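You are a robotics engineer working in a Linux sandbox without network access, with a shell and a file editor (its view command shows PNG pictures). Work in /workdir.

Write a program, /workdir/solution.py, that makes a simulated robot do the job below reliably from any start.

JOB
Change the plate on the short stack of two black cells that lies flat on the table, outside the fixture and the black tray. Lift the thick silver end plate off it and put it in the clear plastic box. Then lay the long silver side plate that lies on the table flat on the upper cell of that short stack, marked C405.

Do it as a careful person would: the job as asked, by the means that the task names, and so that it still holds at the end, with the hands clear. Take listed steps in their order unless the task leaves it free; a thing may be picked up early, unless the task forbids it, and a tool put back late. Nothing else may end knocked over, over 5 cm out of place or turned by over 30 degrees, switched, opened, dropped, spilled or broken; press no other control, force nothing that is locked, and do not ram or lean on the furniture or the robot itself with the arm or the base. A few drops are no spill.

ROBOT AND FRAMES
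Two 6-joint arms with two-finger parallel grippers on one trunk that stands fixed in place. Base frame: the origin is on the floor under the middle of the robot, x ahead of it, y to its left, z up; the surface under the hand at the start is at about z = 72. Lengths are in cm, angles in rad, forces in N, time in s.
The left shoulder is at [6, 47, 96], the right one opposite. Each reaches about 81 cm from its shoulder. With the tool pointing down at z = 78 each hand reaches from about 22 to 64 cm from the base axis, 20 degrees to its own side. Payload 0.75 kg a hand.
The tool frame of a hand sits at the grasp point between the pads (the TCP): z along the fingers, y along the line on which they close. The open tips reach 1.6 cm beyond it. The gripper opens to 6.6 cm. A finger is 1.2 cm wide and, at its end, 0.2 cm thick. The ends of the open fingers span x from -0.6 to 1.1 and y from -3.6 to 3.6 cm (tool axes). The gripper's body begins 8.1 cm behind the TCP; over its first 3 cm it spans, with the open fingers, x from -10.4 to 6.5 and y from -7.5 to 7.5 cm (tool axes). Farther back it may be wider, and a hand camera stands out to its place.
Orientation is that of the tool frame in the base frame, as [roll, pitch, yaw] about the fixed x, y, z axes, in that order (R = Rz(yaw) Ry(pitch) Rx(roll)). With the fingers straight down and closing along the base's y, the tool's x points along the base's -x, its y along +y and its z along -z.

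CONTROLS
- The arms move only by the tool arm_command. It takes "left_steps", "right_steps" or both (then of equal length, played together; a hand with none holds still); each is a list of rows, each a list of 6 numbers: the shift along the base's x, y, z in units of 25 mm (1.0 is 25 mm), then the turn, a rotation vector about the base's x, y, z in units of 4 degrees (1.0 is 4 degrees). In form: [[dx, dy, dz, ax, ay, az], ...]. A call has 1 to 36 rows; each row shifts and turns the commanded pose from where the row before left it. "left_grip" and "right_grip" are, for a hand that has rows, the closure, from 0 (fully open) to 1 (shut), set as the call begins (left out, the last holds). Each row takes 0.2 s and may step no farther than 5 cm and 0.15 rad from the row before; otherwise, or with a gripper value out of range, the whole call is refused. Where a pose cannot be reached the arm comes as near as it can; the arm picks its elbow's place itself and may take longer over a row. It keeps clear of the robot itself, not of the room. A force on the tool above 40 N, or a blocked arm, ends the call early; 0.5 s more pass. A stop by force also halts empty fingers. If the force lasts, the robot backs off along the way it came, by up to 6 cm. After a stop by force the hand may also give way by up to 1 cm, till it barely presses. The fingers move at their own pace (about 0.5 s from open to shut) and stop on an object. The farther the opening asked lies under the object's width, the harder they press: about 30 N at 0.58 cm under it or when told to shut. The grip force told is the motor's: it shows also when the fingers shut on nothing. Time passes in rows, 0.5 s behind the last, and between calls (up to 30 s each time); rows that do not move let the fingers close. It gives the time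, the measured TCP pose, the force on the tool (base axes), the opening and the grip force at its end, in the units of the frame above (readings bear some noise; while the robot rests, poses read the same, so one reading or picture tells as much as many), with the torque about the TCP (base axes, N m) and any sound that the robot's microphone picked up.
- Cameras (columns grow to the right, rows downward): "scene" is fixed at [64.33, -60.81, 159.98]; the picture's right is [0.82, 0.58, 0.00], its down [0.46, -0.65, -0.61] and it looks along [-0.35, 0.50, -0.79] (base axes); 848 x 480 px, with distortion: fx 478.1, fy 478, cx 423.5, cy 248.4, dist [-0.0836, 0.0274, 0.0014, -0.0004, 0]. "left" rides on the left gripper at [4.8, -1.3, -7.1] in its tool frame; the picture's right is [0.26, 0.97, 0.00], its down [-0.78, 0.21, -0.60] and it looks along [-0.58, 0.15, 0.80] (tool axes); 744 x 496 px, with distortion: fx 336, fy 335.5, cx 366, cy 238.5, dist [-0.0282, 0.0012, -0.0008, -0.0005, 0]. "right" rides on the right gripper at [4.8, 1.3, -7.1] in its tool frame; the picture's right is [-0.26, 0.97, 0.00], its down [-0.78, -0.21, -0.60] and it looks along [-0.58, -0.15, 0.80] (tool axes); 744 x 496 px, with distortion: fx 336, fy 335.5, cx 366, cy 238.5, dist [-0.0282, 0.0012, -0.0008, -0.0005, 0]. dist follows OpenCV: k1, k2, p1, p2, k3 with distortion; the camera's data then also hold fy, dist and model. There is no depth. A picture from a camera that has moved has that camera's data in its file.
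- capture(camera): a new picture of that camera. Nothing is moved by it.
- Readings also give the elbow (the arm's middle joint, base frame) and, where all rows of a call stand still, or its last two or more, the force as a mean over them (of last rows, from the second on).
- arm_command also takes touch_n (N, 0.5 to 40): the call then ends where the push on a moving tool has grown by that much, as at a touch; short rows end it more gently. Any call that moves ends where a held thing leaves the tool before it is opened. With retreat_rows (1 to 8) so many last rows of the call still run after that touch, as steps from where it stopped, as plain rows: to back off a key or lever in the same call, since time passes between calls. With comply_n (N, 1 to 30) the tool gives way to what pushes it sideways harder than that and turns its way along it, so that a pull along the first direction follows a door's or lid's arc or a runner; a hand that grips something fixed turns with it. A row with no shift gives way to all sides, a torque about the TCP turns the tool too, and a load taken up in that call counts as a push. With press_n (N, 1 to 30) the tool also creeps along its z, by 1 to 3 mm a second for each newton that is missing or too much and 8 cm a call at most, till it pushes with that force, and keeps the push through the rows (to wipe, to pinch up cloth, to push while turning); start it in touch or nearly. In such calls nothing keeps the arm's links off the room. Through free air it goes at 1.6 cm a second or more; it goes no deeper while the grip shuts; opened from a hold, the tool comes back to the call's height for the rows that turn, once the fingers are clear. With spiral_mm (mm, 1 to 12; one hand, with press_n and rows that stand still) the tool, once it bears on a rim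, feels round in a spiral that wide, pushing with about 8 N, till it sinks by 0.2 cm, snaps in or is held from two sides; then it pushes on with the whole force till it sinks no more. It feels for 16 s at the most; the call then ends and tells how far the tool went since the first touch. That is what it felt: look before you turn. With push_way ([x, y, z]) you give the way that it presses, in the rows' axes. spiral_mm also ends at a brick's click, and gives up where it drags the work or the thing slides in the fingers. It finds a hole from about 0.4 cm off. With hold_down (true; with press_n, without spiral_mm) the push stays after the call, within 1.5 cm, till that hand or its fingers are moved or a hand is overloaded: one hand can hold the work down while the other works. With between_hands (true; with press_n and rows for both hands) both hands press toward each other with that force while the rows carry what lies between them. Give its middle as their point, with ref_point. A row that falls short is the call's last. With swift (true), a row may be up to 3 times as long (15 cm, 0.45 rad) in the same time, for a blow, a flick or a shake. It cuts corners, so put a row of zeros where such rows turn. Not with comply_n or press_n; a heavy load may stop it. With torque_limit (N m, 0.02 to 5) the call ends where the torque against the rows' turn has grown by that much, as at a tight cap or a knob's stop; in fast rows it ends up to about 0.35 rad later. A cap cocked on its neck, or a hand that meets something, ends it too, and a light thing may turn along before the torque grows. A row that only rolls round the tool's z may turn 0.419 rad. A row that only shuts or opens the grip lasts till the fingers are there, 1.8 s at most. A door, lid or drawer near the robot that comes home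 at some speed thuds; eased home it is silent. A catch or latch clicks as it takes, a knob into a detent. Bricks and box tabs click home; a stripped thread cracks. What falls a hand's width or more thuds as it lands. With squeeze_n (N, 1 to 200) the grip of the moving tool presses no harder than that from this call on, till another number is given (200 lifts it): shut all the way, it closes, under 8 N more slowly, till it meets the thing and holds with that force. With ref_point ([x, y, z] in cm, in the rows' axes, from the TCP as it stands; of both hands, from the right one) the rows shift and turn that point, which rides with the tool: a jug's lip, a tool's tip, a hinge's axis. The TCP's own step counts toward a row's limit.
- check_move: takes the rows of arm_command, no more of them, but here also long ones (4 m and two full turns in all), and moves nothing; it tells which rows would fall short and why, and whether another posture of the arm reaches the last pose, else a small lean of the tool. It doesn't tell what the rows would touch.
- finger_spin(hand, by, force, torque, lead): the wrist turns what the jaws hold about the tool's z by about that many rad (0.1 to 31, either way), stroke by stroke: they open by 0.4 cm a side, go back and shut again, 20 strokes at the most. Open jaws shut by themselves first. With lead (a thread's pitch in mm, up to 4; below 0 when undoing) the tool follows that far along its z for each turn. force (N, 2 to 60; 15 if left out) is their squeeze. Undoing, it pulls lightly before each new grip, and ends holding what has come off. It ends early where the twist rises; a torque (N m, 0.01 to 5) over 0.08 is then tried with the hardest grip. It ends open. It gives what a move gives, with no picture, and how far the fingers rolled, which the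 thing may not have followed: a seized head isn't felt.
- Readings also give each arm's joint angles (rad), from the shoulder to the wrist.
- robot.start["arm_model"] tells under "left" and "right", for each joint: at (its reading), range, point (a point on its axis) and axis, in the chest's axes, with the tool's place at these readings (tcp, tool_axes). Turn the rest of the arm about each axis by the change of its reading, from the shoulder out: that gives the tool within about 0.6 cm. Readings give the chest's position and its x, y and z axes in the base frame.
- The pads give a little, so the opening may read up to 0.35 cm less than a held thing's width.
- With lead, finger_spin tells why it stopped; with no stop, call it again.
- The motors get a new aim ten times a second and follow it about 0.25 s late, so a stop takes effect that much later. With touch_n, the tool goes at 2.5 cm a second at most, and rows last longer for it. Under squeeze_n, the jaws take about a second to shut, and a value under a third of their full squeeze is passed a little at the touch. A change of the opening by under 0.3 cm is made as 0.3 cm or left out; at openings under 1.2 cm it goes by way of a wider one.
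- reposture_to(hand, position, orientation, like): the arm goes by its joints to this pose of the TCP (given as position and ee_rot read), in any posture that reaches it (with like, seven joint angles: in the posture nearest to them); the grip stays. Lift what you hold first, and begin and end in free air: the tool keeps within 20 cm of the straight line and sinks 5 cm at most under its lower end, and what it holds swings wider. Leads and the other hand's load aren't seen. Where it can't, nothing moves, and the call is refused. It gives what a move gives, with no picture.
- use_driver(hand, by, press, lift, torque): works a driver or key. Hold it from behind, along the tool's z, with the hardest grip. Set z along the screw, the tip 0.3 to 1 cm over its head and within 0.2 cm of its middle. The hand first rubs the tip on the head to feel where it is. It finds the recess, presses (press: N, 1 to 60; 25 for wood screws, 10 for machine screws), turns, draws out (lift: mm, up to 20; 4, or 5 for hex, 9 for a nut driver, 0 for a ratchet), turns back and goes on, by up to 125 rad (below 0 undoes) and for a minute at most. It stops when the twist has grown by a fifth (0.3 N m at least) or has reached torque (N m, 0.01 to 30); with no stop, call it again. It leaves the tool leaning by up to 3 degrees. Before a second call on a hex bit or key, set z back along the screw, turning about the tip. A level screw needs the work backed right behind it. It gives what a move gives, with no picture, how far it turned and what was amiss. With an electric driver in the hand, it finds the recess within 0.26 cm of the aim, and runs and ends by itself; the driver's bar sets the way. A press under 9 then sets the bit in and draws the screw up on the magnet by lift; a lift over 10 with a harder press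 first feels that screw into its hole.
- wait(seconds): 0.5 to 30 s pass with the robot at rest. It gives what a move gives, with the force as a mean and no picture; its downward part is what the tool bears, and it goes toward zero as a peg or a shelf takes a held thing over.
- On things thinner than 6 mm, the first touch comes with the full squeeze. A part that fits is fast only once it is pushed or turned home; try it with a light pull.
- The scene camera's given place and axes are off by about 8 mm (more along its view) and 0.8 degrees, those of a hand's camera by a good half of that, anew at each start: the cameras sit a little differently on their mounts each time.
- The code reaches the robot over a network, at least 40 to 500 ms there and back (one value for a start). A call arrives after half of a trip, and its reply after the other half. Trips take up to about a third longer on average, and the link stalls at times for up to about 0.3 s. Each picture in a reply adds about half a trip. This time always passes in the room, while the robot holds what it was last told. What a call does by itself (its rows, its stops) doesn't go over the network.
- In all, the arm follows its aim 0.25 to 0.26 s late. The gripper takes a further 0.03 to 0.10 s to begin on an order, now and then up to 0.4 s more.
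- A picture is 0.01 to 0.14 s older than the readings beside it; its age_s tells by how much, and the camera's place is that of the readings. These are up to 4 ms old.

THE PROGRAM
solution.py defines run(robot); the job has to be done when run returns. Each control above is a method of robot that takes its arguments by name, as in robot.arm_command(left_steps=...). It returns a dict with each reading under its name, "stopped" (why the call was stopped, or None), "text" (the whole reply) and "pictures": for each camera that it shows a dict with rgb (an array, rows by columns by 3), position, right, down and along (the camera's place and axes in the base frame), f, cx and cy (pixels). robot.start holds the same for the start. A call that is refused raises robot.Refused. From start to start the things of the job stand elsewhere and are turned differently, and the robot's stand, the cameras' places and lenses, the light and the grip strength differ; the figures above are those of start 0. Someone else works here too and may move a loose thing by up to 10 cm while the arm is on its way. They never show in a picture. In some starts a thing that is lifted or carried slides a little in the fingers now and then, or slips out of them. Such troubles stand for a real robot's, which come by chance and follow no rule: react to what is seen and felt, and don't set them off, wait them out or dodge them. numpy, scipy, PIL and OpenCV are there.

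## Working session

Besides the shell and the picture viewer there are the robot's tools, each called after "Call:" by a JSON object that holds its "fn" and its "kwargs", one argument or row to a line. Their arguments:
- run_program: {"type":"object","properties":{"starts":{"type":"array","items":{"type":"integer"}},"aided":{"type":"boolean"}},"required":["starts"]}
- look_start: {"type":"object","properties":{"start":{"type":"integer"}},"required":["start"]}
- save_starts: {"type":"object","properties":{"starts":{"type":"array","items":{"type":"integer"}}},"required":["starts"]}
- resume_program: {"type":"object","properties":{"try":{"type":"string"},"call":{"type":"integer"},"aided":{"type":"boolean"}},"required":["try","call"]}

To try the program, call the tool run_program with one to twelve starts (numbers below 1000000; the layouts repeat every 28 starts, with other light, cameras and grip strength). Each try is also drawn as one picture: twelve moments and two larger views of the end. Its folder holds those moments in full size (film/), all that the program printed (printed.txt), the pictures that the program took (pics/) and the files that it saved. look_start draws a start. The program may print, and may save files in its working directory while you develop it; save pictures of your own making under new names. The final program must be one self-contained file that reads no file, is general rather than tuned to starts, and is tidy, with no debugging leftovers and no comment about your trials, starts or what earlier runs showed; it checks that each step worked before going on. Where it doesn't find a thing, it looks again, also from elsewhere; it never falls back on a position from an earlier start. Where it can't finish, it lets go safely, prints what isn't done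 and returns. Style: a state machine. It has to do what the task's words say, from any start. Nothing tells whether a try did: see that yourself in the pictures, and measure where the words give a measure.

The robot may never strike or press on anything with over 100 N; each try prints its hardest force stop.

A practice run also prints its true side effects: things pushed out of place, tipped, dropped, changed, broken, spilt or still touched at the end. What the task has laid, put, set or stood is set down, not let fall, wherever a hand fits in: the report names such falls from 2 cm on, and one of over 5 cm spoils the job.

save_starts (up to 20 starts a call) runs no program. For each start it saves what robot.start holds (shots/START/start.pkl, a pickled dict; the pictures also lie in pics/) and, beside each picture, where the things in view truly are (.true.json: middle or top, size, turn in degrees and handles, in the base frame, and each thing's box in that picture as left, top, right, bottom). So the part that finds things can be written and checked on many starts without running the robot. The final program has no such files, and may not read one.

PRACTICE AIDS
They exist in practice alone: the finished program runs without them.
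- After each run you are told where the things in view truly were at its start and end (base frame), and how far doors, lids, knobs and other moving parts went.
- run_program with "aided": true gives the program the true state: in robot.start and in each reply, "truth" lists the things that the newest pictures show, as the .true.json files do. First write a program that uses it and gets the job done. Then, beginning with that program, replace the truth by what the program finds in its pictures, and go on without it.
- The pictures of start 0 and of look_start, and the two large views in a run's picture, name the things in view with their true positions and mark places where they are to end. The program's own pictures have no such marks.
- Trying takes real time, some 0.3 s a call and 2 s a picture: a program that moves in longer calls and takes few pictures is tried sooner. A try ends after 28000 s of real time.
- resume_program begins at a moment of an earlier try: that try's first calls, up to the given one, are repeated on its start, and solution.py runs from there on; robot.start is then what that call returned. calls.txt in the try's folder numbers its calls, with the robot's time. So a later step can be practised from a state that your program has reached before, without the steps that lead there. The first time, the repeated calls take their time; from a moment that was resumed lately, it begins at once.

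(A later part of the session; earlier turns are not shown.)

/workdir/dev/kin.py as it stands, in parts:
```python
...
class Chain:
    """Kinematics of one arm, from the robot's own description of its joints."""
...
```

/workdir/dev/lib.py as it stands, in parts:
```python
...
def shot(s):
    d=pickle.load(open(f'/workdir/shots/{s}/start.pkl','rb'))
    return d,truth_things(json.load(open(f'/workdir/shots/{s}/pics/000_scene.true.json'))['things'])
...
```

View /workdir/view/a.png

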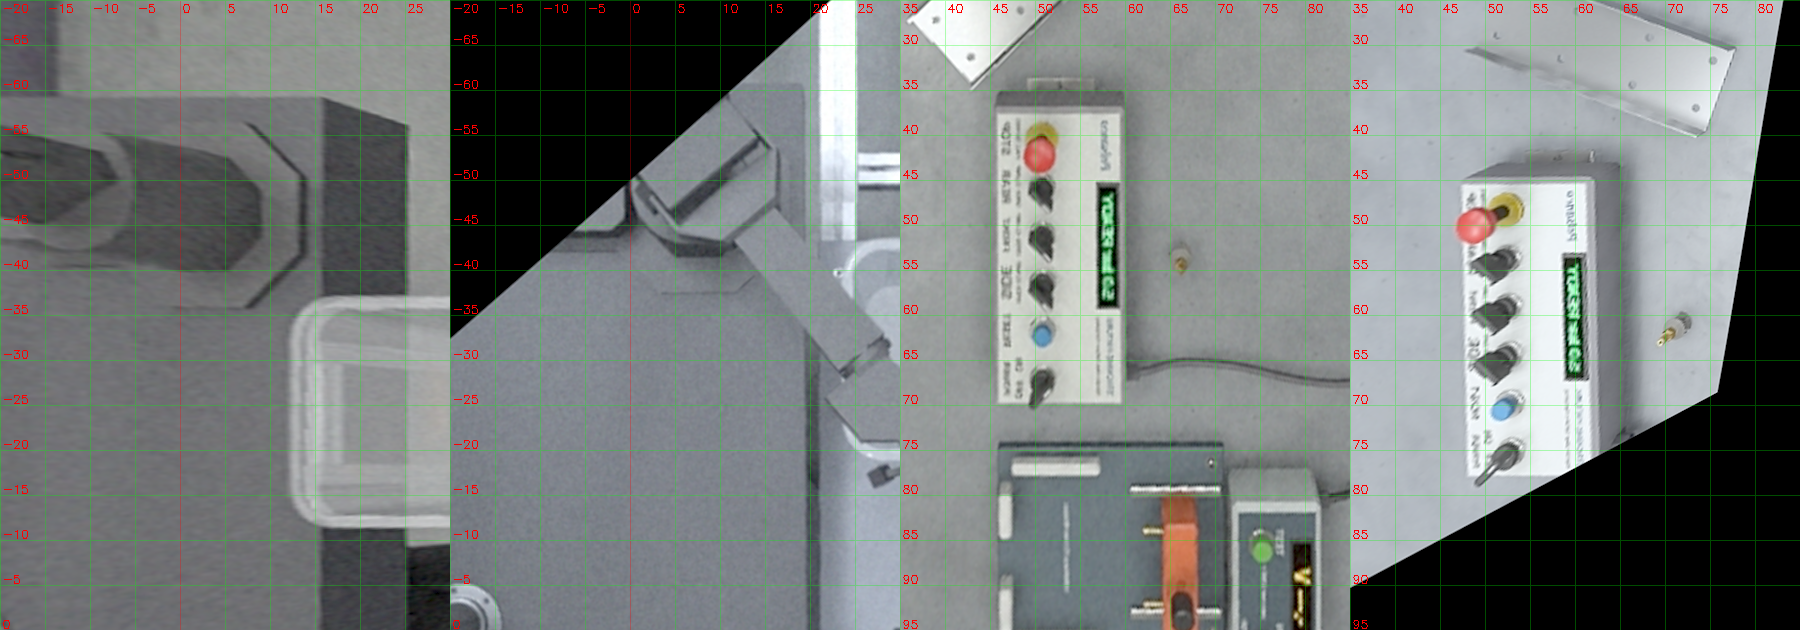

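```bash
cd /workdir && ls -la . dev runs && cat dev/kin.py dev/vis.py
```

```text
.:
total 52
drwxr-xr-x  8 agent agent 4096 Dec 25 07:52 .
drwxr-xr-x 22 root  root  4096 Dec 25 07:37 ..
-rw-r--r--  1 agent agent  774 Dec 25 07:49 crop.py
drwxr-xr-x  2 agent agent 4096 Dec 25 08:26 dev
-rw-r--r--  1 agent agent  828 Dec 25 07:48 mont.py
drwxr-xr-x  2 agent agent 4096 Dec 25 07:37 pics
drwxr-xr-x  7 agent agent 4096 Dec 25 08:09 runs
drwxr-xr-x 42 agent agent 4096 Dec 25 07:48 shots
-rw-r--r--  1 agent agent 5552 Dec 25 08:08 solution.py
drwxr-xr-x  3 agent agent 4096 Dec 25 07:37 start0
-rw-r--r--  1 agent agent  535 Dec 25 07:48 tab.py
drwxr-xr-x  2 agent agent 4096 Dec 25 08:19 view

dev:
total 68
drwxr-xr-x 2 agent agent  4096 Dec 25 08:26 .
drwxr-xr-x 8 agent agent  4096 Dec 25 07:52 ..
-rw-r--r-- 1 agent agent    98 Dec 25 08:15 an1.py
-rw-r--r-- 1 agent agent  2018 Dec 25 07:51 ex1.py
-rw-r--r-- 1 agent agent  1285 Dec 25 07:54 ex2.py
-rw-r--r-- 1 agent agent  1434 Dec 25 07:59 ex3.py
-rw-r--r-- 1 agent agent  1040 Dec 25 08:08 ex4.py
-rw-r--r-- 1 agent agent  2306 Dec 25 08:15 hx.py
-rw-r--r-- 1 agent agent  2223 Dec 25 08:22 kin.py
-rw-r--r-- 1 agent agent  1453 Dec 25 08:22 lib.py
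-rw-r--r-- 1 agent agent  1073 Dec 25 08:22 t1.py
-rw-r--r-- 1 agent agent  1684 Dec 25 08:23 t2.py
-rw-r--r-- 1 agent agent   387 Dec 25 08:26 t3.py
-rw-r--r-- 1 agent agent  1546 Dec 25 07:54 tools.py
-rw-r--r-- 1 agent agent 12189 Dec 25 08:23 vis.py

runs:
total 28
drwxr-xr-x 7 agent agent 4096 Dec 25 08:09 .
drwxr-xr-x 8 agent agent 4096 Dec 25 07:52 ..
drwxr-xr-x 4 agent agent 4096 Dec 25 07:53 003_start4
drwxr-xr-x 4 agent agent 4096 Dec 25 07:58 004_start0
drwxr-xr-x 4 agent agent 4096 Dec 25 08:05 005_start11
drwxr-xr-x 4 agent agent 4096 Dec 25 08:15 006_start13
drwxr-xr-x 4 agent agent 4096 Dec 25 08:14 006_start4
import copy
import math
import numpy as np
import cv2
from scipy.spatial.transform import Rotation


def rot(v):
    return Rotation.from_rotvec(v).as_matrix()


def rotvec(R):
    return Rotation.from_matrix(R).as_rotvec()


def rpy(a):
    return Rotation.from_euler("xyz", a).as_matrix()


def rz(a):
    return rot([0, 0, a])


def tool(azimuth, lean, flip=False):
    """fingers lean by `lean` toward `azimuth`; camera on the low side unless flip"""
    R = rz(azimuth) @ rot([0, -lean, 0]) @ np.diag([-1.0, 1.0, -1.0])
    return R @ np.diag([-1.0, -1.0, 1.0]) if flip else R


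class Chain:
    """Kinematics of one arm, from the robot's own description of its joints."""
    JOINTS = [0, 1, 3, 4, 5, 6]

    def __init__(self, start, side):
        model = start["arm_model"][side]
        chest, axes = np.array(start["chest position"]), np.array(start["chest axes"]).T
        j = self.JOINTS
        self.at = np.array(model["at"])[j]
        self.range = np.array(model["range"])[j]
        self.points = np.array(model["point"])[j] @ axes.T + chest
        self.axes = np.array(model["axis"])[j] @ axes.T
        self.axes /= np.linalg.norm(self.axes, axis=1)[:, None]
        self.tcp = axes @ model["tcp"] + chest
        self.tool = Rotation.from_matrix(axes @ np.array(model["tool_axes"]).T).as_matrix()

    def forward(self, q):
        R, t = np.eye(3), np.zeros(3)
        points, axes = [], []
        for p, a, d in zip(self.points, self.axes, q - self.at):
            points.append(R @ p + t)
            axes.append(R @ a)
            turn = cv2.Rodrigues(a * d)[0]
            t = t + R @ (p - turn @ p)
            R = R @ turn
        return R @ self.tcp + t, R @ self.tool, np.array(points), np.array(axes)

    def jacobian(self, q):
        p, _, points, axes = self.forward(q)
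        return np.vstack([np.cross(axes, p - points).T, axes.T])

    def inverse(self, p, R, q):
        q = np.array(q, float)
        for _ in range(60):
            p1, R1, _, _ = self.forward(q)
            e = np.r_[p - p1, rotvec(R @ R1.T)]
            if np.abs(e).max() < 1e-4: break
            d = np.linalg.solve(self.jacobian(q), e)
            q += d * min(1, 0.2 / np.abs(d).max())
        return q


# ---------------------------------------------------------------- shapes

def line(a, b, step, facing=(0, 0, 0)):
    """Samples of a straight edge: point, tangent, and the side it is seen from (zero: any)."""
    a, b = np.array(a, float), np.array(b, float)
    length = np.linalg.norm(b - a)
    n = max(2, round(length / step))
    return [np.r_[a + (b - a) * (i + 0.5) / n, (b - a) / length, facing] for i in range(n)]


def arc(centre, radius, first, last, n):
    angles = first + (last - first) * (np.arange(n) + 0.5) / n
    return [np.r_[np.add(centre, [radius * math.cos(a), radius * math.sin(a), 0]),
                  -math.sin(a), math.cos(a), 0, 0, 0, 0] for a in angles]


def along(half, y, z, step, outer=False):
    """A pair of lengthwise edges at +y and -y."""
    return [e for s in (1, -1) for e in line([-half, s * y, z], [half, s * y, z], step, (0, s * outer, 0))]


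def across(x, half, z, step, outer=False):
    """A pair of crosswise edges at +x and -x."""
    return [e for s in (1, -1) for e in line([s * x, -half, z], [s * x, half, z], step, (s * outer, 0, 0))]


def rounded(x, y, z, radius, step):
    edges = along(x - radius, y, z, step) + across(x, y - radius, z, step)
    for k, (sx, sy) in enumerate([(1, 1), (-1, 1), (-1, -1), (1, -1)]):
        centre = [sx * (x - radius), sy * (y - radius), z]
        edges += arc(centre, radius, k * math.pi / 2, (k + 1) * math.pi / 2, 5)
    return edges


class Shape:
    """A part's size and visible edges; the origin is the middle of its underside, x its long axis."""

    def __init__(self, name, size, edges):
        self.name = name
        self.size = np.array(size)
        self.points, self.tangents, self.facing = np.split(np.array(edges), 3, axis=1)
        self.corners = np.array([[x, y, z] for x in (-0.5, 0.5) for y in (-0.5, 0.5) for z in (0, 1)]) * size


END_PLATE = Shape("end plate", (18.2, 11.8, 2.0),
                  along(9.0, 5.8, 2.0, 0.9) + along(7.5, 5.25, 2.0, 1.2) + along(7.5, 0.27, 2.0, 1.0)
                  + across(9.08, 5.7, 2.0, 0.7) + across(7.6, 5.3, 2.0, 0.9)
                  + across(2.78, 5.1, 1.95, 1.0) + across(2.42, 5.1, 1.95, 1.0)
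                  + along(9.0, 5.9, 0.0, 1.5, True) + across(9.1, 5.7, 0.0, 1.2, True))
SIDE_PLATE = Shape("side plate", (29.0, 10.8, 1.6),
                   along(14.5, 5.32, 1.6, 0.9) + along(14.5, 5.32, 0.1, 1.2) + across(14.5, 5.2, 0.1, 0.5)
                   + [e for x in (-12.6, -4.55, 4.55, 12.6) for y in (-3.0, 3.0)
                      for e in arc([x, y, 0.15], 0.47, 0, 2 * math.pi, 8)])
STACK = Shape("stack", (18.2, 11.8, 9.0),
              along(9.0, 5.9, 9.0, 0.6) + across(9.1, 5.8, 9.0, 0.5)
              + along(9.0, 5.9, 0.0, 0.9, True) + across(9.1, 5.8, 0.0, 0.8, True))
BOX = Shape("box", (32.1, 24.1, 16.2),
            rounded(15.95, 11.95, 15.8, 5.0, 1.0) + rounded(14.8, 10.8, 16.0, 3.9, 1.0)
            + rounded(13.1, 9.1, 0.2, 3.3, 1.2))


class Thing:
    """A shape at a pose in the base frame, with the quality of the match that put it there."""

    def __init__(self, shape, position, R, quality=0.0):
        self.shape, self.position, self.R, self.quality = shape, np.array(position, float), R, quality

    @property
    def yaw(self):
        return math.atan2(self.R[1, 0], self.R[0, 0])

    @property
    def tilt(self):
        return math.acos(min(1.0, self.R[2, 2]))

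    def world(self, local):
        return np.asarray(local) @ self.R.T + self.position

    def local(self, world):
        return (np.asarray(world) - self.position) @ self.R


# ---------------------------------------------------------------- vision

class Camera:
    """A camera's lens and pose; `pivot` is the point about which its pose may be turned wrongly."""

    def __init__(self, lens, position, R, pivot):
        self.lens, self.position, self.R, self.pivot = lens, position, R, pivot

    def turned(self, turn):
        return Camera(self.lens, self.pivot + turn @ (self.position - self.pivot), self.R @ turn.T, self.pivot)

    def project(self, points):
        fx, fy, cx, cy, k1, k2, p1, p2, k3 = self.lens
        q = (points - self.position) @ self.R.T
        depth = np.maximum(q[..., 2], 0.3)
        x, y = q[..., 0] / depth, q[..., 1] / depth
        r2 = np.minimum(x * x + y * y, 3.0)
        gain = 1 + r2 * (k1 + r2 * (k2 + r2 * k3))
        u = x * gain + 2 * p1 * x * y + p2 * (r2 + 2 * np.minimum(x * x, 3.0))
        v = y * gain + 2 * p2 * x * y + p1 * (r2 + 2 * np.minimum(y * y, 3.0))
        return np.stack([fx * u + cx, fy * v + cy], -1)


def blur(image, sigma):
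    return cv2.GaussianBlur(image, (0, 0), sigma)


def edge_field(image, free):
    """Edge direction (as a doubled angle) times a contrast-free strength, per pixel."""
    smooth = blur(image, 0.8)
    gx, gy = cv2.Sobel(smooth, cv2.CV_32F, 1, 0), cv2.Sobel(smooth, cv2.CV_32F, 0, 1)
    xx, yy, xy = (gx * gx).sum(2), (gy * gy).sum(2), (gx * gy).sum(2)
    energy = xx + yy
    noise = np.percentile(energy[free], 30) if free.any() else 0.0
    field = np.dstack([xx - yy, 2 * xy]) / (0.5 * energy + blur(energy, 2.0) + 6 * noise + 4)[..., None]
    return (field * free[..., None]).astype(np.float32)


class View:
    """One picture, with the parts of it that are hidden."""

    def __init__(self, picture, pivot=None):
        position = np.array(picture["position"], float)
        lens = [picture["f"], picture.get("fy", picture["f"]), picture["cx"], picture["cy"],
                *picture.get("dist", [0] * 5)]
        R = Rotation.from_matrix([picture["right"], picture["down"], picture["along"]]).as_matrix()
        self.camera = Camera(lens, position, R, position if pivot is None else pivot)
        self.rgb = picture["rgb"]
        self.image = self.rgb.astype(np.float32) @ np.array(
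            [[0.33, 0.25], [0.34, 0.0], [0.33, -0.25]], np.float32)
        self.free = np.zeros(self.rgb.shape[:2], np.uint8)
        self.free[3:-3, 3:-3] = 1

    def without(self, bodies, camera=None, margin=3):
        """A copy in which whatever lies behind the given convex bodies is hidden."""
        view = copy.copy(self)
        view.free = self.free.copy()
        for body in bodies:
            hull = cv2.convexHull(np.clip((camera or self.camera).project(body), -9000, 9000).astype(np.int32))
            cv2.fillConvexPoly(view.free, hull, 0)
            cv2.polylines(view.free, [hull], True, 0, 2 * margin)
        return view

    def flat_field(self, camera, xs, ys, z):
        """The edge field of the picture laid out on a level plane."""
        grid = np.stack(np.broadcast_arrays(xs[None, :], ys[:, None], z), -1)
        pixels = camera.project(grid).astype(np.float32)
        free = cv2.remap(self.free, pixels, None, cv2.INTER_NEAREST) > 0
        return edge_field(cv2.remap(self.image, pixels, None, cv2.INTER_LINEAR), free)


def seen_edges(thing, camera):
    shape = thing.shape
    keep = np.einsum("ij,ij->i", thing.local(camera.position) - shape.points, shape.facing) >= 0
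    return shape.points[keep], shape.tangents[keep]


def sweep(view, camera, shape, area, z, yaws, count):
    """The best few level poses of a shape with its middle in an area (x0, x1, y0, y1)."""
    cell = 0.5
    pad = math.ceil(np.linalg.norm(shape.size[:2]) / 2 / cell) + 1
    nx, ny = round((area[1] - area[0]) / cell) + 1, round((area[3] - area[2]) / cell) + 1
    xs = area[0] + (np.arange(2 * (nx + 2 * pad)) / 2 - pad) * cell
    ys = area[2] + (np.arange(2 * (ny + 2 * pad)) / 2 - pad) * cell
    layers = {}
    best, best_yaw = np.full((ny, nx), -1.0), np.zeros((ny, nx))
    for yaw in yaws:
        middle = Thing(shape, [(area[0] + area[1]) / 2, (area[2] + area[3]) / 2, z], rz(yaw))
        points, tangents = seen_edges(middle, camera)
        offsets = np.round((points @ middle.R.T)[:, :2] / cell).astype(int) + pad
        angles = np.round(2 * (np.arctan2(tangents[:, 1], tangents[:, 0]) + yaw) % (2 * math.pi), 2)
        total, maps = np.zeros((ny, nx), np.float32), {}
        for (i, j), height, angle in zip(offsets, np.round(points[:, 2] / 0.8) * 0.8, angles):
            if height not in layers:
                layers[height] = blur(view.flat_field(camera, xs, ys, z + height), 1.3)[::2, ::2]
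            if (height, angle) not in maps:
                field = layers[height]
                maps[height, angle] = -math.cos(angle) * field[..., 0] - math.sin(angle) * field[..., 1]
            total += maps[height, angle][j:j + ny, i:i + nx]
        total /= len(points)
        best_yaw[total > best] = yaw
        best = np.maximum(best, total)
    found = []
    for _ in range(count):
        j, i = np.unravel_index(best.argmax(), best.shape)
        found.append(Thing(shape, [area[0] + i * cell, area[2] + j * cell, z], rz(best_yaw[j, i]), best[j, i]))
        best[max(0, j - 3):j + 4, max(0, i - 3):i + 4] = -1
    return found


class Matcher:
    """Fits a thing's pose and the camera's turn to the edges of one picture.

    The nine unknowns are the thing's shift and turn and the camera's turn, all in base axes.
    """

    def __init__(self, view):
        self.view = view
        field = edge_field(view.image, view.free > 0)
        self.fields = {s: blur(field, s) for s in (0.7, 1.5, 3.0, 5.0)}
        self.rng = np.random.default_rng(0)

    def pose(self, base, x):
        return (Thing(base.shape, base.position + x[:3], rot(x[3:6]) @ base.R),
                self.view.camera.turned(rot(x[6:])))

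    def linearise(self, base, x):
        thing, camera = self.pose(base, x)
        points, tangents = seen_edges(thing, camera)
        pixels = camera.project(thing.world(points))
        way = camera.project(thing.world(points + 0.05 * tangents)) - pixels
        angle = np.arctan2(way[:, 1], way[:, 0]) + math.pi / 2
        slopes = []
        for step in np.eye(9) * 1e-4:
            moved, turned = self.pose(base, x + step)
            slopes.append((turned.project(moved.world(points)) - pixels) / 1e-4)
        return pixels, angle, np.array(slopes)

    def response(self, sigma, pixels, angle):
        field = cv2.remap(self.fields[sigma], pixels.astype(np.float32), None, cv2.INTER_LINEAR)
        return field[..., 0] * np.cos(2 * angle) + field[..., 1] * np.sin(2 * angle)

    def visible(self, pixels):
        return cv2.remap(self.view.free, pixels[None].astype(np.float32), None, cv2.INTER_NEAREST)[0] > 0

    def refine(self, base, x, spread, sigmas):
        """Climb from x to the best match; `spread` is how far each unknown is expected from zero."""
        for sigma in sigmas:
            pixels, angle, slopes = self.linearise(base, x)
            seen = self.visible(pixels)
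            if seen.sum() < 20:
                return x, -1.0, 0.0
            normal = (slopes[..., 0] * np.cos(angle) + slopes[..., 1] * np.sin(angle))[:, seen]
            stiffness = normal @ normal.T / seen.sum()
            step = np.zeros(9)
            for reach in np.array([1.0, 0.8, 0.6, 0.45, 0.3, 0.2]) * (sigma + 0.5):
                cloud = np.linalg.cholesky(np.linalg.inv(stiffness / reach ** 2 + np.diag(6 / spread ** 2)))
                steps = step + self.rng.normal(size=(160, 9)) @ cloud.T
                moved = pixels + (steps @ slopes.reshape(9, -1)).reshape(len(steps), -1, 2)
                scores = self.response(sigma, moved, angle).sum(1) / seen.sum() * math.sqrt(sigma + 0.3)
                scores -= 0.004 * (((x + steps) / spread) ** 2).sum(1)
                step = steps[np.argsort(scores)[-12:]].mean(0)
            x = x + step
        pixels, angle, _ = self.linearise(base, x)
        share = self.visible(pixels).mean()
        return x, self.response(0.7, pixels[None], angle).mean() / max(share, 0.4), share


FINGER = np.array([[-0.1, 0.0, 1.7], [1.1, 0.0, 1.7], [-0.1, 0.25, 1.7], [1.1, 0.25, 1.7],
                   [-2.7, 0.5, -4.3], [2.9, 0.5, -4.3], [-2.7, 2.8, -4.3], [2.9, 2.8, -4.3],
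                   [2.7, 0.4, -3.2], [2.7, 2.6, -3.2], [-2.0, 0.7, -7.0], [2.0, 0.7, -7.0], [2.0, 2.8, -7.0]])


def fingers(opening):
    """The two fingers as convex bodies in the tool frame."""
    return [(FINGER + [0, opening / 2, 0]) * [1, s, 1] for s in (1, -1)]
```

```bash
cd /workdir && cat dev/lib.py dev/tools.py dev/hx.py dev/t1.py dev/t2.py mont.py
```

```text
import sys,json,time,pickle,glob; sys.path.insert(0,'/workdir'); sys.path.insert(0,'/workdir/dev')
exec(open('/workdir/dev/kin.py').read()); exec(open('/workdir/dev/vis.py').read())
from mont import mont
np.set_printoptions(suppress=True,precision=2,linewidth=200)
def truth_things(tl):
    T={}
    for t in tl:
        p=np.array([*t['centre'][:2],t['foot_top_z'][0]]); R=rz(np.radians(t['yaw']))
        if t['name']=='end plate': T['end plate']=Thing(END_PLATE,p,R)
        if t['name']=='side plate': T['side plate']=Thing(SIDE_PLATE,p,R)
        if t['name']=='reject box': T['box']=Thing(BOX,p,R)
        if t['name']=='battery cell': T['stack']=Thing(STACK,[p[0],p[1]-0.2,72],R)
    return T
def shot(s):
    d=pickle.load(open(f'/workdir/shots/{s}/start.pkl','rb'))
    return d,truth_things(json.load(open(f'/workdir/shots/{s}/pics/000_scene.true.json'))['things'])
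def draw(view,items,scale=1):
    im=view.rgb[...,::-1].copy(); im[view.free==0]=im[view.free==0]//2+np.array([40,0,0],np.uint8)
    im=cv2.resize(im,None,fx=scale,fy=scale,interpolation=cv2.INTER_CUBIC)
    for th,cam,col in items:
        P,_=seen_edges(th,cam)
        for u in cam.project(th.world(P)):
            if abs(u).max()<5000: cv2.circle(im,tuple(np.round((u+0.5)*scale-0.5).astype(int)),1 if scale>1 else 0,col,-1) if scale>1 else cv2.circle(im,tuple(np.round(u).astype(int)),1,col,-1)
    return im
def dyaw(a,b): return np.degrees((a-b+np.pi/2)%np.pi-np.pi/2)
import sys; sys.path.insert(0,'/workdir'); sys.path.insert(0,'/workdir/dev')
import pickle, numpy as np, cv2
from kin import *
from mont import mont
def proj(c,P):
    P=np.asarray(P,float); sh=P.shape[:-1]
    R=np.array([c['right'],c['down'],c['along']]); Q=(P.reshape(-1,3)-c['position'])@R.T
    x=Q[:,0]/Q[:,2]; y=Q[:,1]/Q[:,2]; k1,k2,p1,p2,k3=c['dist']; r2=x*x+y*y
    g=1+k1*r2+k2*r2**2+k3*r2**3
    xd=x*g+2*p1*x*y+p2*(r2+2*x*x); yd=y*g+p1*(r2+2*y*y)+2*p2*x*y
    return np.stack([c['f']*xd+c['cx'],c['fy']*yd+c['cy']],-1).reshape(sh+(2,))
def rect(c,o,u,v,ur,vr,s,grid=1,gamma=1.0):
    U,V=np.meshgrid(np.arange(ur[0],ur[1],1/s),np.arange(vr[0],vr[1],1/s))
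    P=np.asarray(o)+U[...,None]*u+V[...,None]*v
    m=proj(c,P).astype(np.float32)
    im=cv2.remap(c['rgb'][...,::-1],m[...,0],m[...,1],cv2.INTER_CUBIC)
    im=(255*(im/255.)**gamma).astype(np.uint8)
    if grid:
        ov=im.copy()
        for a in range(int(np.ceil(ur[0])),int(ur[1])+1):
            if a%grid==0:
                x=int(round((a-ur[0])*s)); cv2.line(ov,(x,0),(x,im.shape[0]),(0,0,255) if a==0 else (0,255,0),1); cv2.putText(im,str(a),(x+2,12),0,0.4,(0,0,255));cv2.putText(ov,str(a),(x+2,12),0,0.4,(0,0,255))
        for a in range(int(np.ceil(vr[0])),int(vr[1])+1):
            if a%grid==0:
                y=int(round((a-vr[0])*s)); cv2.line(ov,(0,y),(im.shape[1],y),(0,0,255) if a==0 else (0,255,0),1); cv2.putText(im,str(a),(2,y-2),0,0.4,(0,0,255));cv2.putText(ov,str(a),(2,y-2),0,0.4,(0,0,255))
        im=cv2.addWeighted(im,0.7,ov,0.3,0)
    return im
import pickle
LOG=[]
np.set_printoptions(suppress=True,precision=2,linewidth=200)
class H:
    def __init__(s,robot):
        s.r=robot; s.last=robot.start; s.truth={}
        s.upd(robot.start)
        s.cmd={h:[np.array(robot.start[h+'_position']),rpy(robot.start[h+'_ee_rot'])] for h in('left','right')}
    def upd(s,r):
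        for t in r.get('truth') or []:
            n=t['name']
            if n=='battery cell' and t['centre'][2]<76: n='low cell'
            s.truth[n]=t
    def pose(s,h): return np.array(s.last[h+'_position']),rpy(s.last[h+'_ee_rot'])
    def rep(s,h,tag=''):
        pp,RR=s.pose(h); p,R=s.cmd[h]
        print(tag,h,'t',s.last['t'],'p',pp,'err',(pp-p).round(2),np.degrees(rotvec(RR@R.T)).round(1),'F',s.last[h+'_ft_force'],'T',s.last[h+'_ft_torque'],'w',s.last[h+'_grip_width'],s.last[h+'_grip_force'],s.last['stopped'] or '')
    def go(s,h,p,R,grip=None,step=3.0,still=2,tag='',turn=0.12,**kw):
        p0,R0=s.cmd[h]; p=np.array(p,float)
        d=p-p0; w=rotvec(R@R0.T)
        n=max(1,int(math.ceil(max(np.linalg.norm(d)/step,np.linalg.norm(w)/turn))))
        rows=[list(d/n/2.5)+list(np.degrees(w)/n/4)]*n+[[0]*6]*still
        while rows:
            a={h+'_steps':rows[:36]}; rows=rows[36:]
            if grip is not None: a[h+'_grip']=grip
            s.last=s.r.arm_command(**a,**kw)
            if s.last['stopped']: break
        s.cmd[h]=[p,R]
        s.rep(h,tag)
        extra=[l for l in s.last['text'].split('\n') if not l.startswith(('left','right','chest','t:','stops so'))]
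        if extra: print('   ',extra)
        if s.last['stopped'] or 'press_n' in kw: s.cmd[h]=list(s.pose(h))
        return s.last
    def rel(s,h,d,w=(0,0,0),**kw):
        return s.go(h,s.cmd[h][0]+np.array(d),rot(np.array(w,float))@s.cmd[h][1],**kw)
    def settle(s,h,p,R,n=2,**kw):
        s.go(h,p,R,**kw)
        for _ in range(n):
            pp,RR=s.pose(h)
            if np.linalg.norm(pp-p)<0.15: break
            s.rel(h,p-pp,rotvec(R@RR.T),tag='  fix')
    def look(s,cam,*names):
        c=s.r.capture(camera=cam); s.upd(c); LOG.append((s.last,c))
        for n in names:
            t=s.truth[n]; print('   TRUE',len(LOG)-1,n,t['centre'],'yaw',t['yaw'],'tilt',t['tilt'],t['foot_top_z'])
        return c
    def save(s): pickle.dump(LOG,open('log.pkl','wb'))
exec(open('/workdir/dev/lib.py').read())
D=np.radians
for s in range(40):
    d,T=shot(s); v=View(d['pictures']['scene']); out=f'{s:2d}'; t0=time.time()
    for shape,area,z in((END_PLATE,(30,75,-25,25),81),(BOX,(20,65,-50,5),72),(SIDE_PLATE,(20,80,-5,50),72),(STACK,(30,75,-25,25),72)):
        vv=v if shape is not STACK else v.without([ep.world(ep.shape.corners)],margin=1)
        m=Matcher(vv)
        C=sweep(vv,v.camera,shape,area,z,D(np.arange(0,180,3)),5); res=[]
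        for c in C:
            x,q,sh=m.refine(c,np.zeros(9),np.array([3,3,0.5,1e-4,1e-4,0.1,1e-4,1e-4,1e-4]),(1.5,0.7))
            th,_=m.pose(c,x); res.append((q,th,c.quality))
        res.sort(key=lambda r:-r[0]); th=res[0][1]; tr=T[shape.name]
        if shape is END_PLATE: ep=th
        other=[r[0] for r in res if np.linalg.norm(r[1].position-th.position)>2.5]
        e=th.position-tr.position
        out+=f' |{"!!" if np.linalg.norm(e)>3.5 else "  "}{e[0]:5.1f}{e[1]:5.1f}{e[2]:5.1f}{dyaw(th.yaw,tr.yaw):5.1f} q{res[0][0]:.2f}/{max(other+[0]):.2f}'
    print(out,'%.1f'%(time.time()-t0))
exec(open('/workdir/dev/lib.py').read())
D=np.radians
ims=[]
for side in('left','right'):
    M=[]
    for s in range(40):
        d,T=shot(s); v=View(d['pictures'][side]); g=v.image[...,0]; M.append(g<55)
    m=(np.mean(M,0)*255).astype(np.uint8); im=cv2.cvtColor(255-m,cv2.COLOR_GRAY2BGR)
    p=np.array(d[side+'_position']); R=rpy(d[side+'_ee_rot'])
    for f in fingers(6.6):
        for u in v.camera.project(f@R.T+p): cv2.circle(im,tuple(np.round(u).astype(int)),3,(0,0,255),-1)
    ims.append(im)
mont(ims,'view/a.png',2,1.2)
for s in range(24):
    d,T=shot(s); out=f'{s:2d}'
    for side,name in(('left','side plate'),('right','end plate')):
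        p=np.array(d[side+'_position']); R=rpy(d[side+'_ee_rot'])
        v=View(d['pictures'][side],p).without([f@R.T+p for f in fingers(6.6)],margin=12)
        tr=T[name]; m=Matcher(v); res=[]
        for wx in(-3,0,3):
          for wy in(-3,0,3):
            w=D([wx,wy,0]); cam=v.camera.turned(rot(w)); x,y,z=tr.position
            for c in sweep(v,cam,tr.shape,(x-3,x+3,y-3,y+3),z,tr.yaw+D(np.arange(-9,10,3)),1): res.append((c.quality,c,w))
        res.sort(key=lambda r:-r[0]); rr=[]
        for q,c,w in res[:3]:
            x0=np.r_[c.position-tr.position,0,0,c.yaw-tr.yaw,w]; x0[5]=np.radians(dyaw(c.yaw,tr.yaw))
            x,q,sh=m.refine(tr,x0,np.array([2,2,0.6,1e-4,1e-4,0.2,0.06,0.06,1e-4]),(5.0,3.0,3.0,1.5,1.5,0.7,0.7))
            rr.append((q*max(sh,0.4),q,sh,x))
        _,q,sh,x=max(rr,key=lambda r:r[0])
        th,cam=m.pose(tr,x); back=rz(-x[5]); pos=p+back@(th.position-p)
        out+=f' | q{q:.2f} sh{sh:.2f} dp{pos-tr.position} w{np.degrees(rotvec(back@rot(x[6:]))).round(1)}'.ljust(66)
    print(out)
import cv2,numpy as np,sys
def mont(files,out,cols=3,scale=1.0,labels=None):
    ims=[]
    for i,f in enumerate(files):
        im=cv2.imread(f) if isinstance(f,str) else f
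        im=cv2.resize(im,None,fx=scale,fy=scale,interpolation=cv2.INTER_AREA if scale<1 else cv2.INTER_CUBIC)
        if labels: cv2.putText(im,str(labels[i]),(5,20),0,0.7,(0,255,255),2)
        ims.append(im)
    h=max(i.shape[0] for i in ims); w=max(i.shape[1] for i in ims)
    rows=(len(ims)+cols-1)//cols
    M=np.zeros((rows*h,cols*w,3),np.uint8)
    for i,im in enumerate(ims):
        r,c=divmod(i,cols); M[r*h:r*h+im.shape[0],c*w:c*w+im.shape[1]]=im
    cv2.imwrite(out,M)
if __name__=='__main__':
    for k in range(3):
        ss=range(k*12,k*12+12)
        mont([f'shots/{s}/pics/000_scene.png' for s in ss],f'view/m{k}.png',3,0.75,list(ss))
```

View /workdir/start0/pics/000_scene.png

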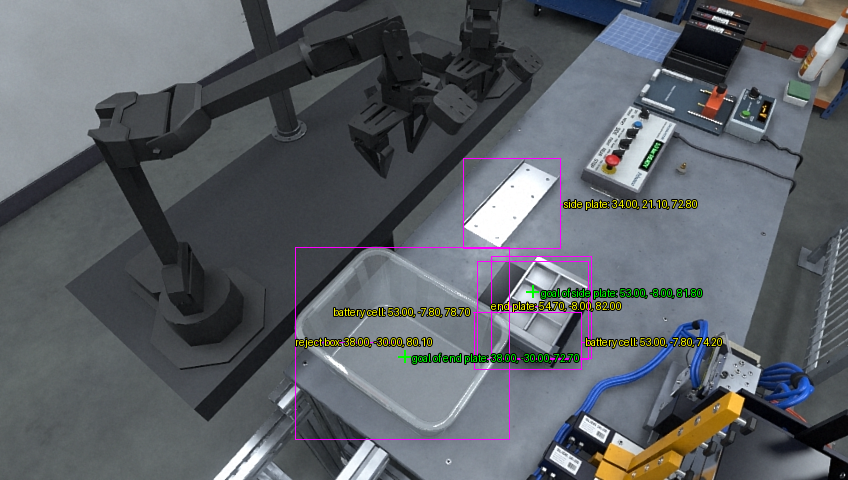

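```bash
cd /workdir && cat > dev/t4.py <<'EOF'
exec(open('/workdir/dev/lib.py').read())
for s in range(28):
    d,T=shot(s); o=f'{s:2d}'
    for n in('stack','end plate','box','side plate'):
        t=T[n]; o+=f' | {n[:5]} {t.position[0]:5.1f} {t.position[1]:5.1f} {np.degrees(t.yaw):6.1f}'
    ch=Chain(d,'left'); cr=Chain(d,'right')
    print(o,ch.points[0],cr.points[0],ch.points[1],d['chest position'])
print(d['arm_model']['left'])
print(d['text'][:3000])
EOF
python3 dev/t4.py
```

```text
 0 | stack  53.0  -8.0    0.0 | end p  54.7  -8.0  -90.0 | box  38.0 -30.0    0.0 | side   34.0  21.1   88.0 [ 5.99 46.99 91.2 ] [  5.97 -47.01  91.19] [ 5.99 46.99 96.  ] [-0.02, -0.01, 96.0]
 1 | stack  58.0  -3.0    0.0 | end p  59.8  -3.0  -90.0 | box  38.5 -29.2   -8.0 | side   50.8  22.9  130.0 [ 6.03 47.01 91.2 ] [  6.01 -46.99  91.21] [ 6.03 47.01 96.01] [0.02, 0.01, 96.01]
 2 | stack  58.0  -3.0    0.0 | end p  59.8  -3.0  -90.0 | box  43.0 -25.0    0.0 | side   49.6  14.7   21.0 [ 6.  47.  91.2] [  6.   -47.    91.19] [ 6. 47. 96.] [-0.0, 0.0, 96.0]
 3 | stack  58.0   2.0    0.0 | end p  59.8   2.0  -90.0 | box  43.0 -20.0    0.0 | side   51.3  34.5  178.0 [ 6.01 47.   91.2 ] [  5.99 -47.    91.19] [ 6.01 47.   96.  ] [-0.0, 0.0, 96.0]
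 4 | stack  53.0  -3.0    0.0 | end p  54.8  -3.0  -90.0 | box  38.0 -25.0    0.0 | side   54.1  15.3    3.0 [ 5.97 47.02 91.19] [  5.97 -46.98  91.2 ] [ 5.97 47.02 96.  ] [-0.03, 0.02, 96.0]
 5 | stack  58.0  -3.0    0.0 | end p  59.8  -3.0  -90.0 | box  34.8 -26.6  -89.0 | side   37.8  24.3 -103.0 [ 6.01 47.   91.18] [  5.99 -47.    91.17] [ 6.01 47.   95.98] [0.0, 0.0, 95.98]
 6 | stack  58.0  -8.0    0.0 | end p  59.8  -8.0  -90.0 | box  43.0 -30.0    0.0 | side   39.1  17.2 -122.0 [ 5.99 47.   91.21] [  5.99 -47.    91.2 ] [ 5.99 47.   96.01] [-0.01, 0.0, 96.01]
 7 | stack  53.0  -8.0    0.0 | end p  54.8  -8.0  -90.0 | box  38.0 -30.0    0.0 | side   37.3  14.3  127.0 [ 6.   47.01 91.17] [  6.   -46.99  91.18] [ 6.   47.01 95.98] [0.0, 0.01, 95.98]
 8 | stack  53.0  -8.0    0.0 | end p  54.8  -8.0  -90.0 | box  38.0 -30.0    0.0 | side   48.5  23.9  137.0 [ 5.99 47.   91.22] [  5.99 -47.    91.21] [ 5.99 47.   96.02] [-0.01, -0.0, 96.02]
 9 | stack  53.0  -3.0    0.0 | end p  54.8  -3.0  -90.0 | box  38.0 -25.0    0.0 | side   35.4  29.7  153.0 [ 6.01 46.99 91.2 ] [  5.99 -47.01  91.19] [ 6.01 46.99 96.  ] [0.0, -0.01, 96.0]
10 | stack  53.0  -3.0    0.0 | end p  54.8  -3.0  -90.0 | box  38.0 -25.0    0.0 | side   51.2  24.1 -171.0 [ 6.01 47.   91.19] [  6.01 -47.    91.18] [ 6.01 47.   95.99] [0.01, -0.0, 95.99]
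11 | stack  48.0  -3.0    0.0 | end p  49.8  -3.0  -90.0 | box  35.4 -29.0  -10.0 | side   34.6  20.1  -49.0 [ 6.   47.   91.19] [  5.98 -47.    91.18] [ 6.   47.   95.99] [-0.01, -0.0, 95.99]
12 | stack  53.0  -3.0    0.0 | end p  54.8  -3.0  -90.0 | box  34.9 -30.7 -180.0 | side   57.8  30.0 -159.0 [ 6.   47.01 91.19] [  5.98 -46.99  91.18] [ 6.   47.01 95.99] [-0.01, 0.01, 95.99]
13 | stack  58.0  -8.0    0.0 | end p  59.8  -8.0  -90.0 | box  43.0 -30.0    0.0 | side   57.7  19.5   91.0 [ 5.99 47.01 91.17] [  5.99 -46.99  91.18] [ 5.99 47.01 95.98] [-0.01, 0.01, 95.98]
14 | stack  48.0  -3.0    0.0 | end p  49.8  -3.0  -90.0 | box  34.0 -30.2    1.0 | side   33.4  19.2   50.0 [ 6.01 47.01 91.19] [  5.99 -46.99  91.2 ] [ 6.01 47.01 96.  ] [0.0, 0.01, 96.0]
15 | stack  53.0  -3.0    0.0 | end p  54.8  -3.0  -90.0 | box  38.0 -25.0    0.0 | side   42.7  20.7  -73.0 [ 6.01 46.99 91.21] [  5.99 -47.01  91.2 ] [ 6.01 46.99 96.01] [0.0, -0.01, 96.01]
16 | stack  58.0  -3.0    0.0 | end p  59.8  -3.0  -90.0 | box  43.0 -25.0    0.0 | side   42.5  28.3   91.0 [ 6.   46.98 91.18] [  6.   -47.02  91.19] [ 6.   46.98 95.99] [-0.0, -0.02, 95.99]
17 | stack  53.0  -3.0    0.0 | end p  54.8  -3.0  -90.0 | box  40.1 -29.0    4.0 | side   57.9  21.2   87.0 [ 5.99 46.99 91.21] [  5.97 -47.01  91.2 ] [ 5.99 46.99 96.01] [-0.02, -0.01, 96.01]
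18 | stack  53.0  -3.0    0.0 | end p  54.8  -3.0  -90.0 | box  38.0 -25.0    0.0 | side   38.5  20.2 -111.0 [ 6.   46.99 91.21] [  5.98 -47.01  91.22] [ 6.   46.99 96.02] [-0.01, -0.01, 96.02]
19 | stack  58.0   2.0    0.0 | end p  59.8   2.0  -90.0 | box  43.0 -20.0    0.0 | side   60.7  26.6  179.0 [ 6.   47.   91.19] [  5.98 -47.    91.18] [ 6.   47.   95.99] [-0.01, 0.0, 95.99]
20 | stack  53.0  -3.0    0.0 | end p  54.8  -3.0  -90.0 | box  43.5 -25.9   -1.0 | side   46.6  32.0  -27.0 [ 6.02 47.   91.19] [  6.   -47.    91.18] [ 6.02 47.   95.99] [0.01, -0.0, 95.99]
21 | stack  53.0  -8.0    0.0 | end p  54.7  -8.0  -90.0 | box  38.0 -30.0    0.0 | side   34.8  23.2    7.0 [ 6.   47.01 91.18] [  5.98 -46.99  91.19] [ 6.   47.01 95.99] [-0.01, 0.01, 95.99]
22 | stack  58.0  -8.0    0.0 | end p  59.8  -8.0  -90.0 | box  42.4 -33.6   -4.0 | side   65.7  16.3   -1.0 [ 6.01 47.   91.17] [  6.01 -47.    91.18] [ 6.01 47.   95.98] [0.01, 0.0, 95.98]
23 | stack  53.0  -8.0    0.0 | end p  54.8  -8.0  -90.0 | box  34.9 -35.0  177.0 | side   35.9  17.1 -174.0 [ 6.01 47.01 91.2 ] [  6.01 -46.99  91.19] [ 6.01 47.01 96.  ] [0.01, 0.01, 96.0]
24 | stack  58.0  -3.0    0.0 | end p  59.8  -3.0  -90.0 | box  43.8 -28.9    9.0 | side   59.5  23.1  -56.0 [ 6.   46.99 91.19] [  5.98 -47.01  91.2 ] [ 6.   46.99 96.  ] [-0.01, -0.01, 96.0]
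25 | stack  58.0   2.0    0.0 | end p  59.8   2.0  -90.0 | box  45.1 -24.0   -5.0 | side   41.5  26.4   35.0 [ 6.01 46.99 91.18] [  5.99 -47.01  91.19] [ 6.01 46.99 95.99] [0.0, -0.01, 95.99]
26 | stack  53.0  -8.0    0.0 | end p  54.7  -8.0  -90.0 | box  38.0 -30.0    0.0 | side   45.5  13.3   13.0 [ 5.99 46.99 91.21] [  5.97 -47.01  91.2 ] [ 5.99 46.99 96.01] [-0.02, -0.01, 96.01]
27 | stack  48.0  -3.0    0.0 | end p  49.8  -3.0  -90.0 | box  34.9 -28.8    4.0 | side   30.4  33.6  -82.0 [ 6.01 47.   91.18] [  6.01 -47.    91.19] [ 6.01 47.   95.99] [0.01, -0.0, 95.99]
{'at': [1.04074, 0.17296, 0.0, 1.15907, 0.0, 1.82108, 1.03969], 'range': [[-3.05433, 3.05433], [-1.81514, 1.22173], [0.0, 0.0], [0.03491, 3.10669], [-3.05433, 3.05433], [-1.8326, 2.19911], [-3.05433, 3.05433]], 'point': [[6.0, 47.0, -4.81], [6.0, 47.0, 0.0], [6.0, 47.0, 0.0], [11.58, 37.49, 28.53], [21.4, 20.72, 33.26], [26.32, 12.34, 35.62], [26.25, 12.44, 25.15]], 'axis': [[0.0, 0.0, -1.0], [0.8627, 0.5056, 0.0], [0.0, 0.0, 0.0], [0.8627, 0.5056, 0.0], [-0.4913, 0.8383, -0.2365], [0.8627, 0.5056, -0.0001], [0.0058, -0.0099, 0.9999]], 'slides': [False, False, False, False, False, False, False], 'tcp': [26.21, 12.54, 15.65], 'tool_axes': [[-1.0, 0.0002, 0.0051], [0.0003, 1.0, 0.0099], [-0.0051, 0.0099, -0.9999]]}
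t: 0.0
left_position: [26.2, 12.52, 111.65]
left_ee_rot: [3.131, -0.005, 3.142]
left_ft_force: [0.7, -1.4, 1.1]
left_ft_torque: [0.01, 0.05, 0.0]
left_grip_width: 6.6
left_grip_force: 0.1
left_joint angles: [1.04, 0.173, 0.0, 1.159, 0.0, 1.82, 1.04]
left_elbow: [11.62, 37.52, 124.52]
right_position: [26.11, -12.71, 110.39]
right_ee_rot: [-3.133, -0.001, -3.141]
right_ft_force: [0.4, 0.6, -0.1]
right_ft_torque: [-0.01, 0.03, 0.02]
right_grip_width: 6.6
right_grip_force: 0.0
right_joint angles: [1.042, 0.154, 0.0, 1.229, -0.002, 1.768, 1.04]
right_elbow: [11.3, -38.0, 124.71]
chest position: [0.01, -0.0, 95.99]
chest axes: [[1.0, 0.0, 0.0], [0.0, 1.0, 0.0], [0.0, 0.0, 1.0]]
```

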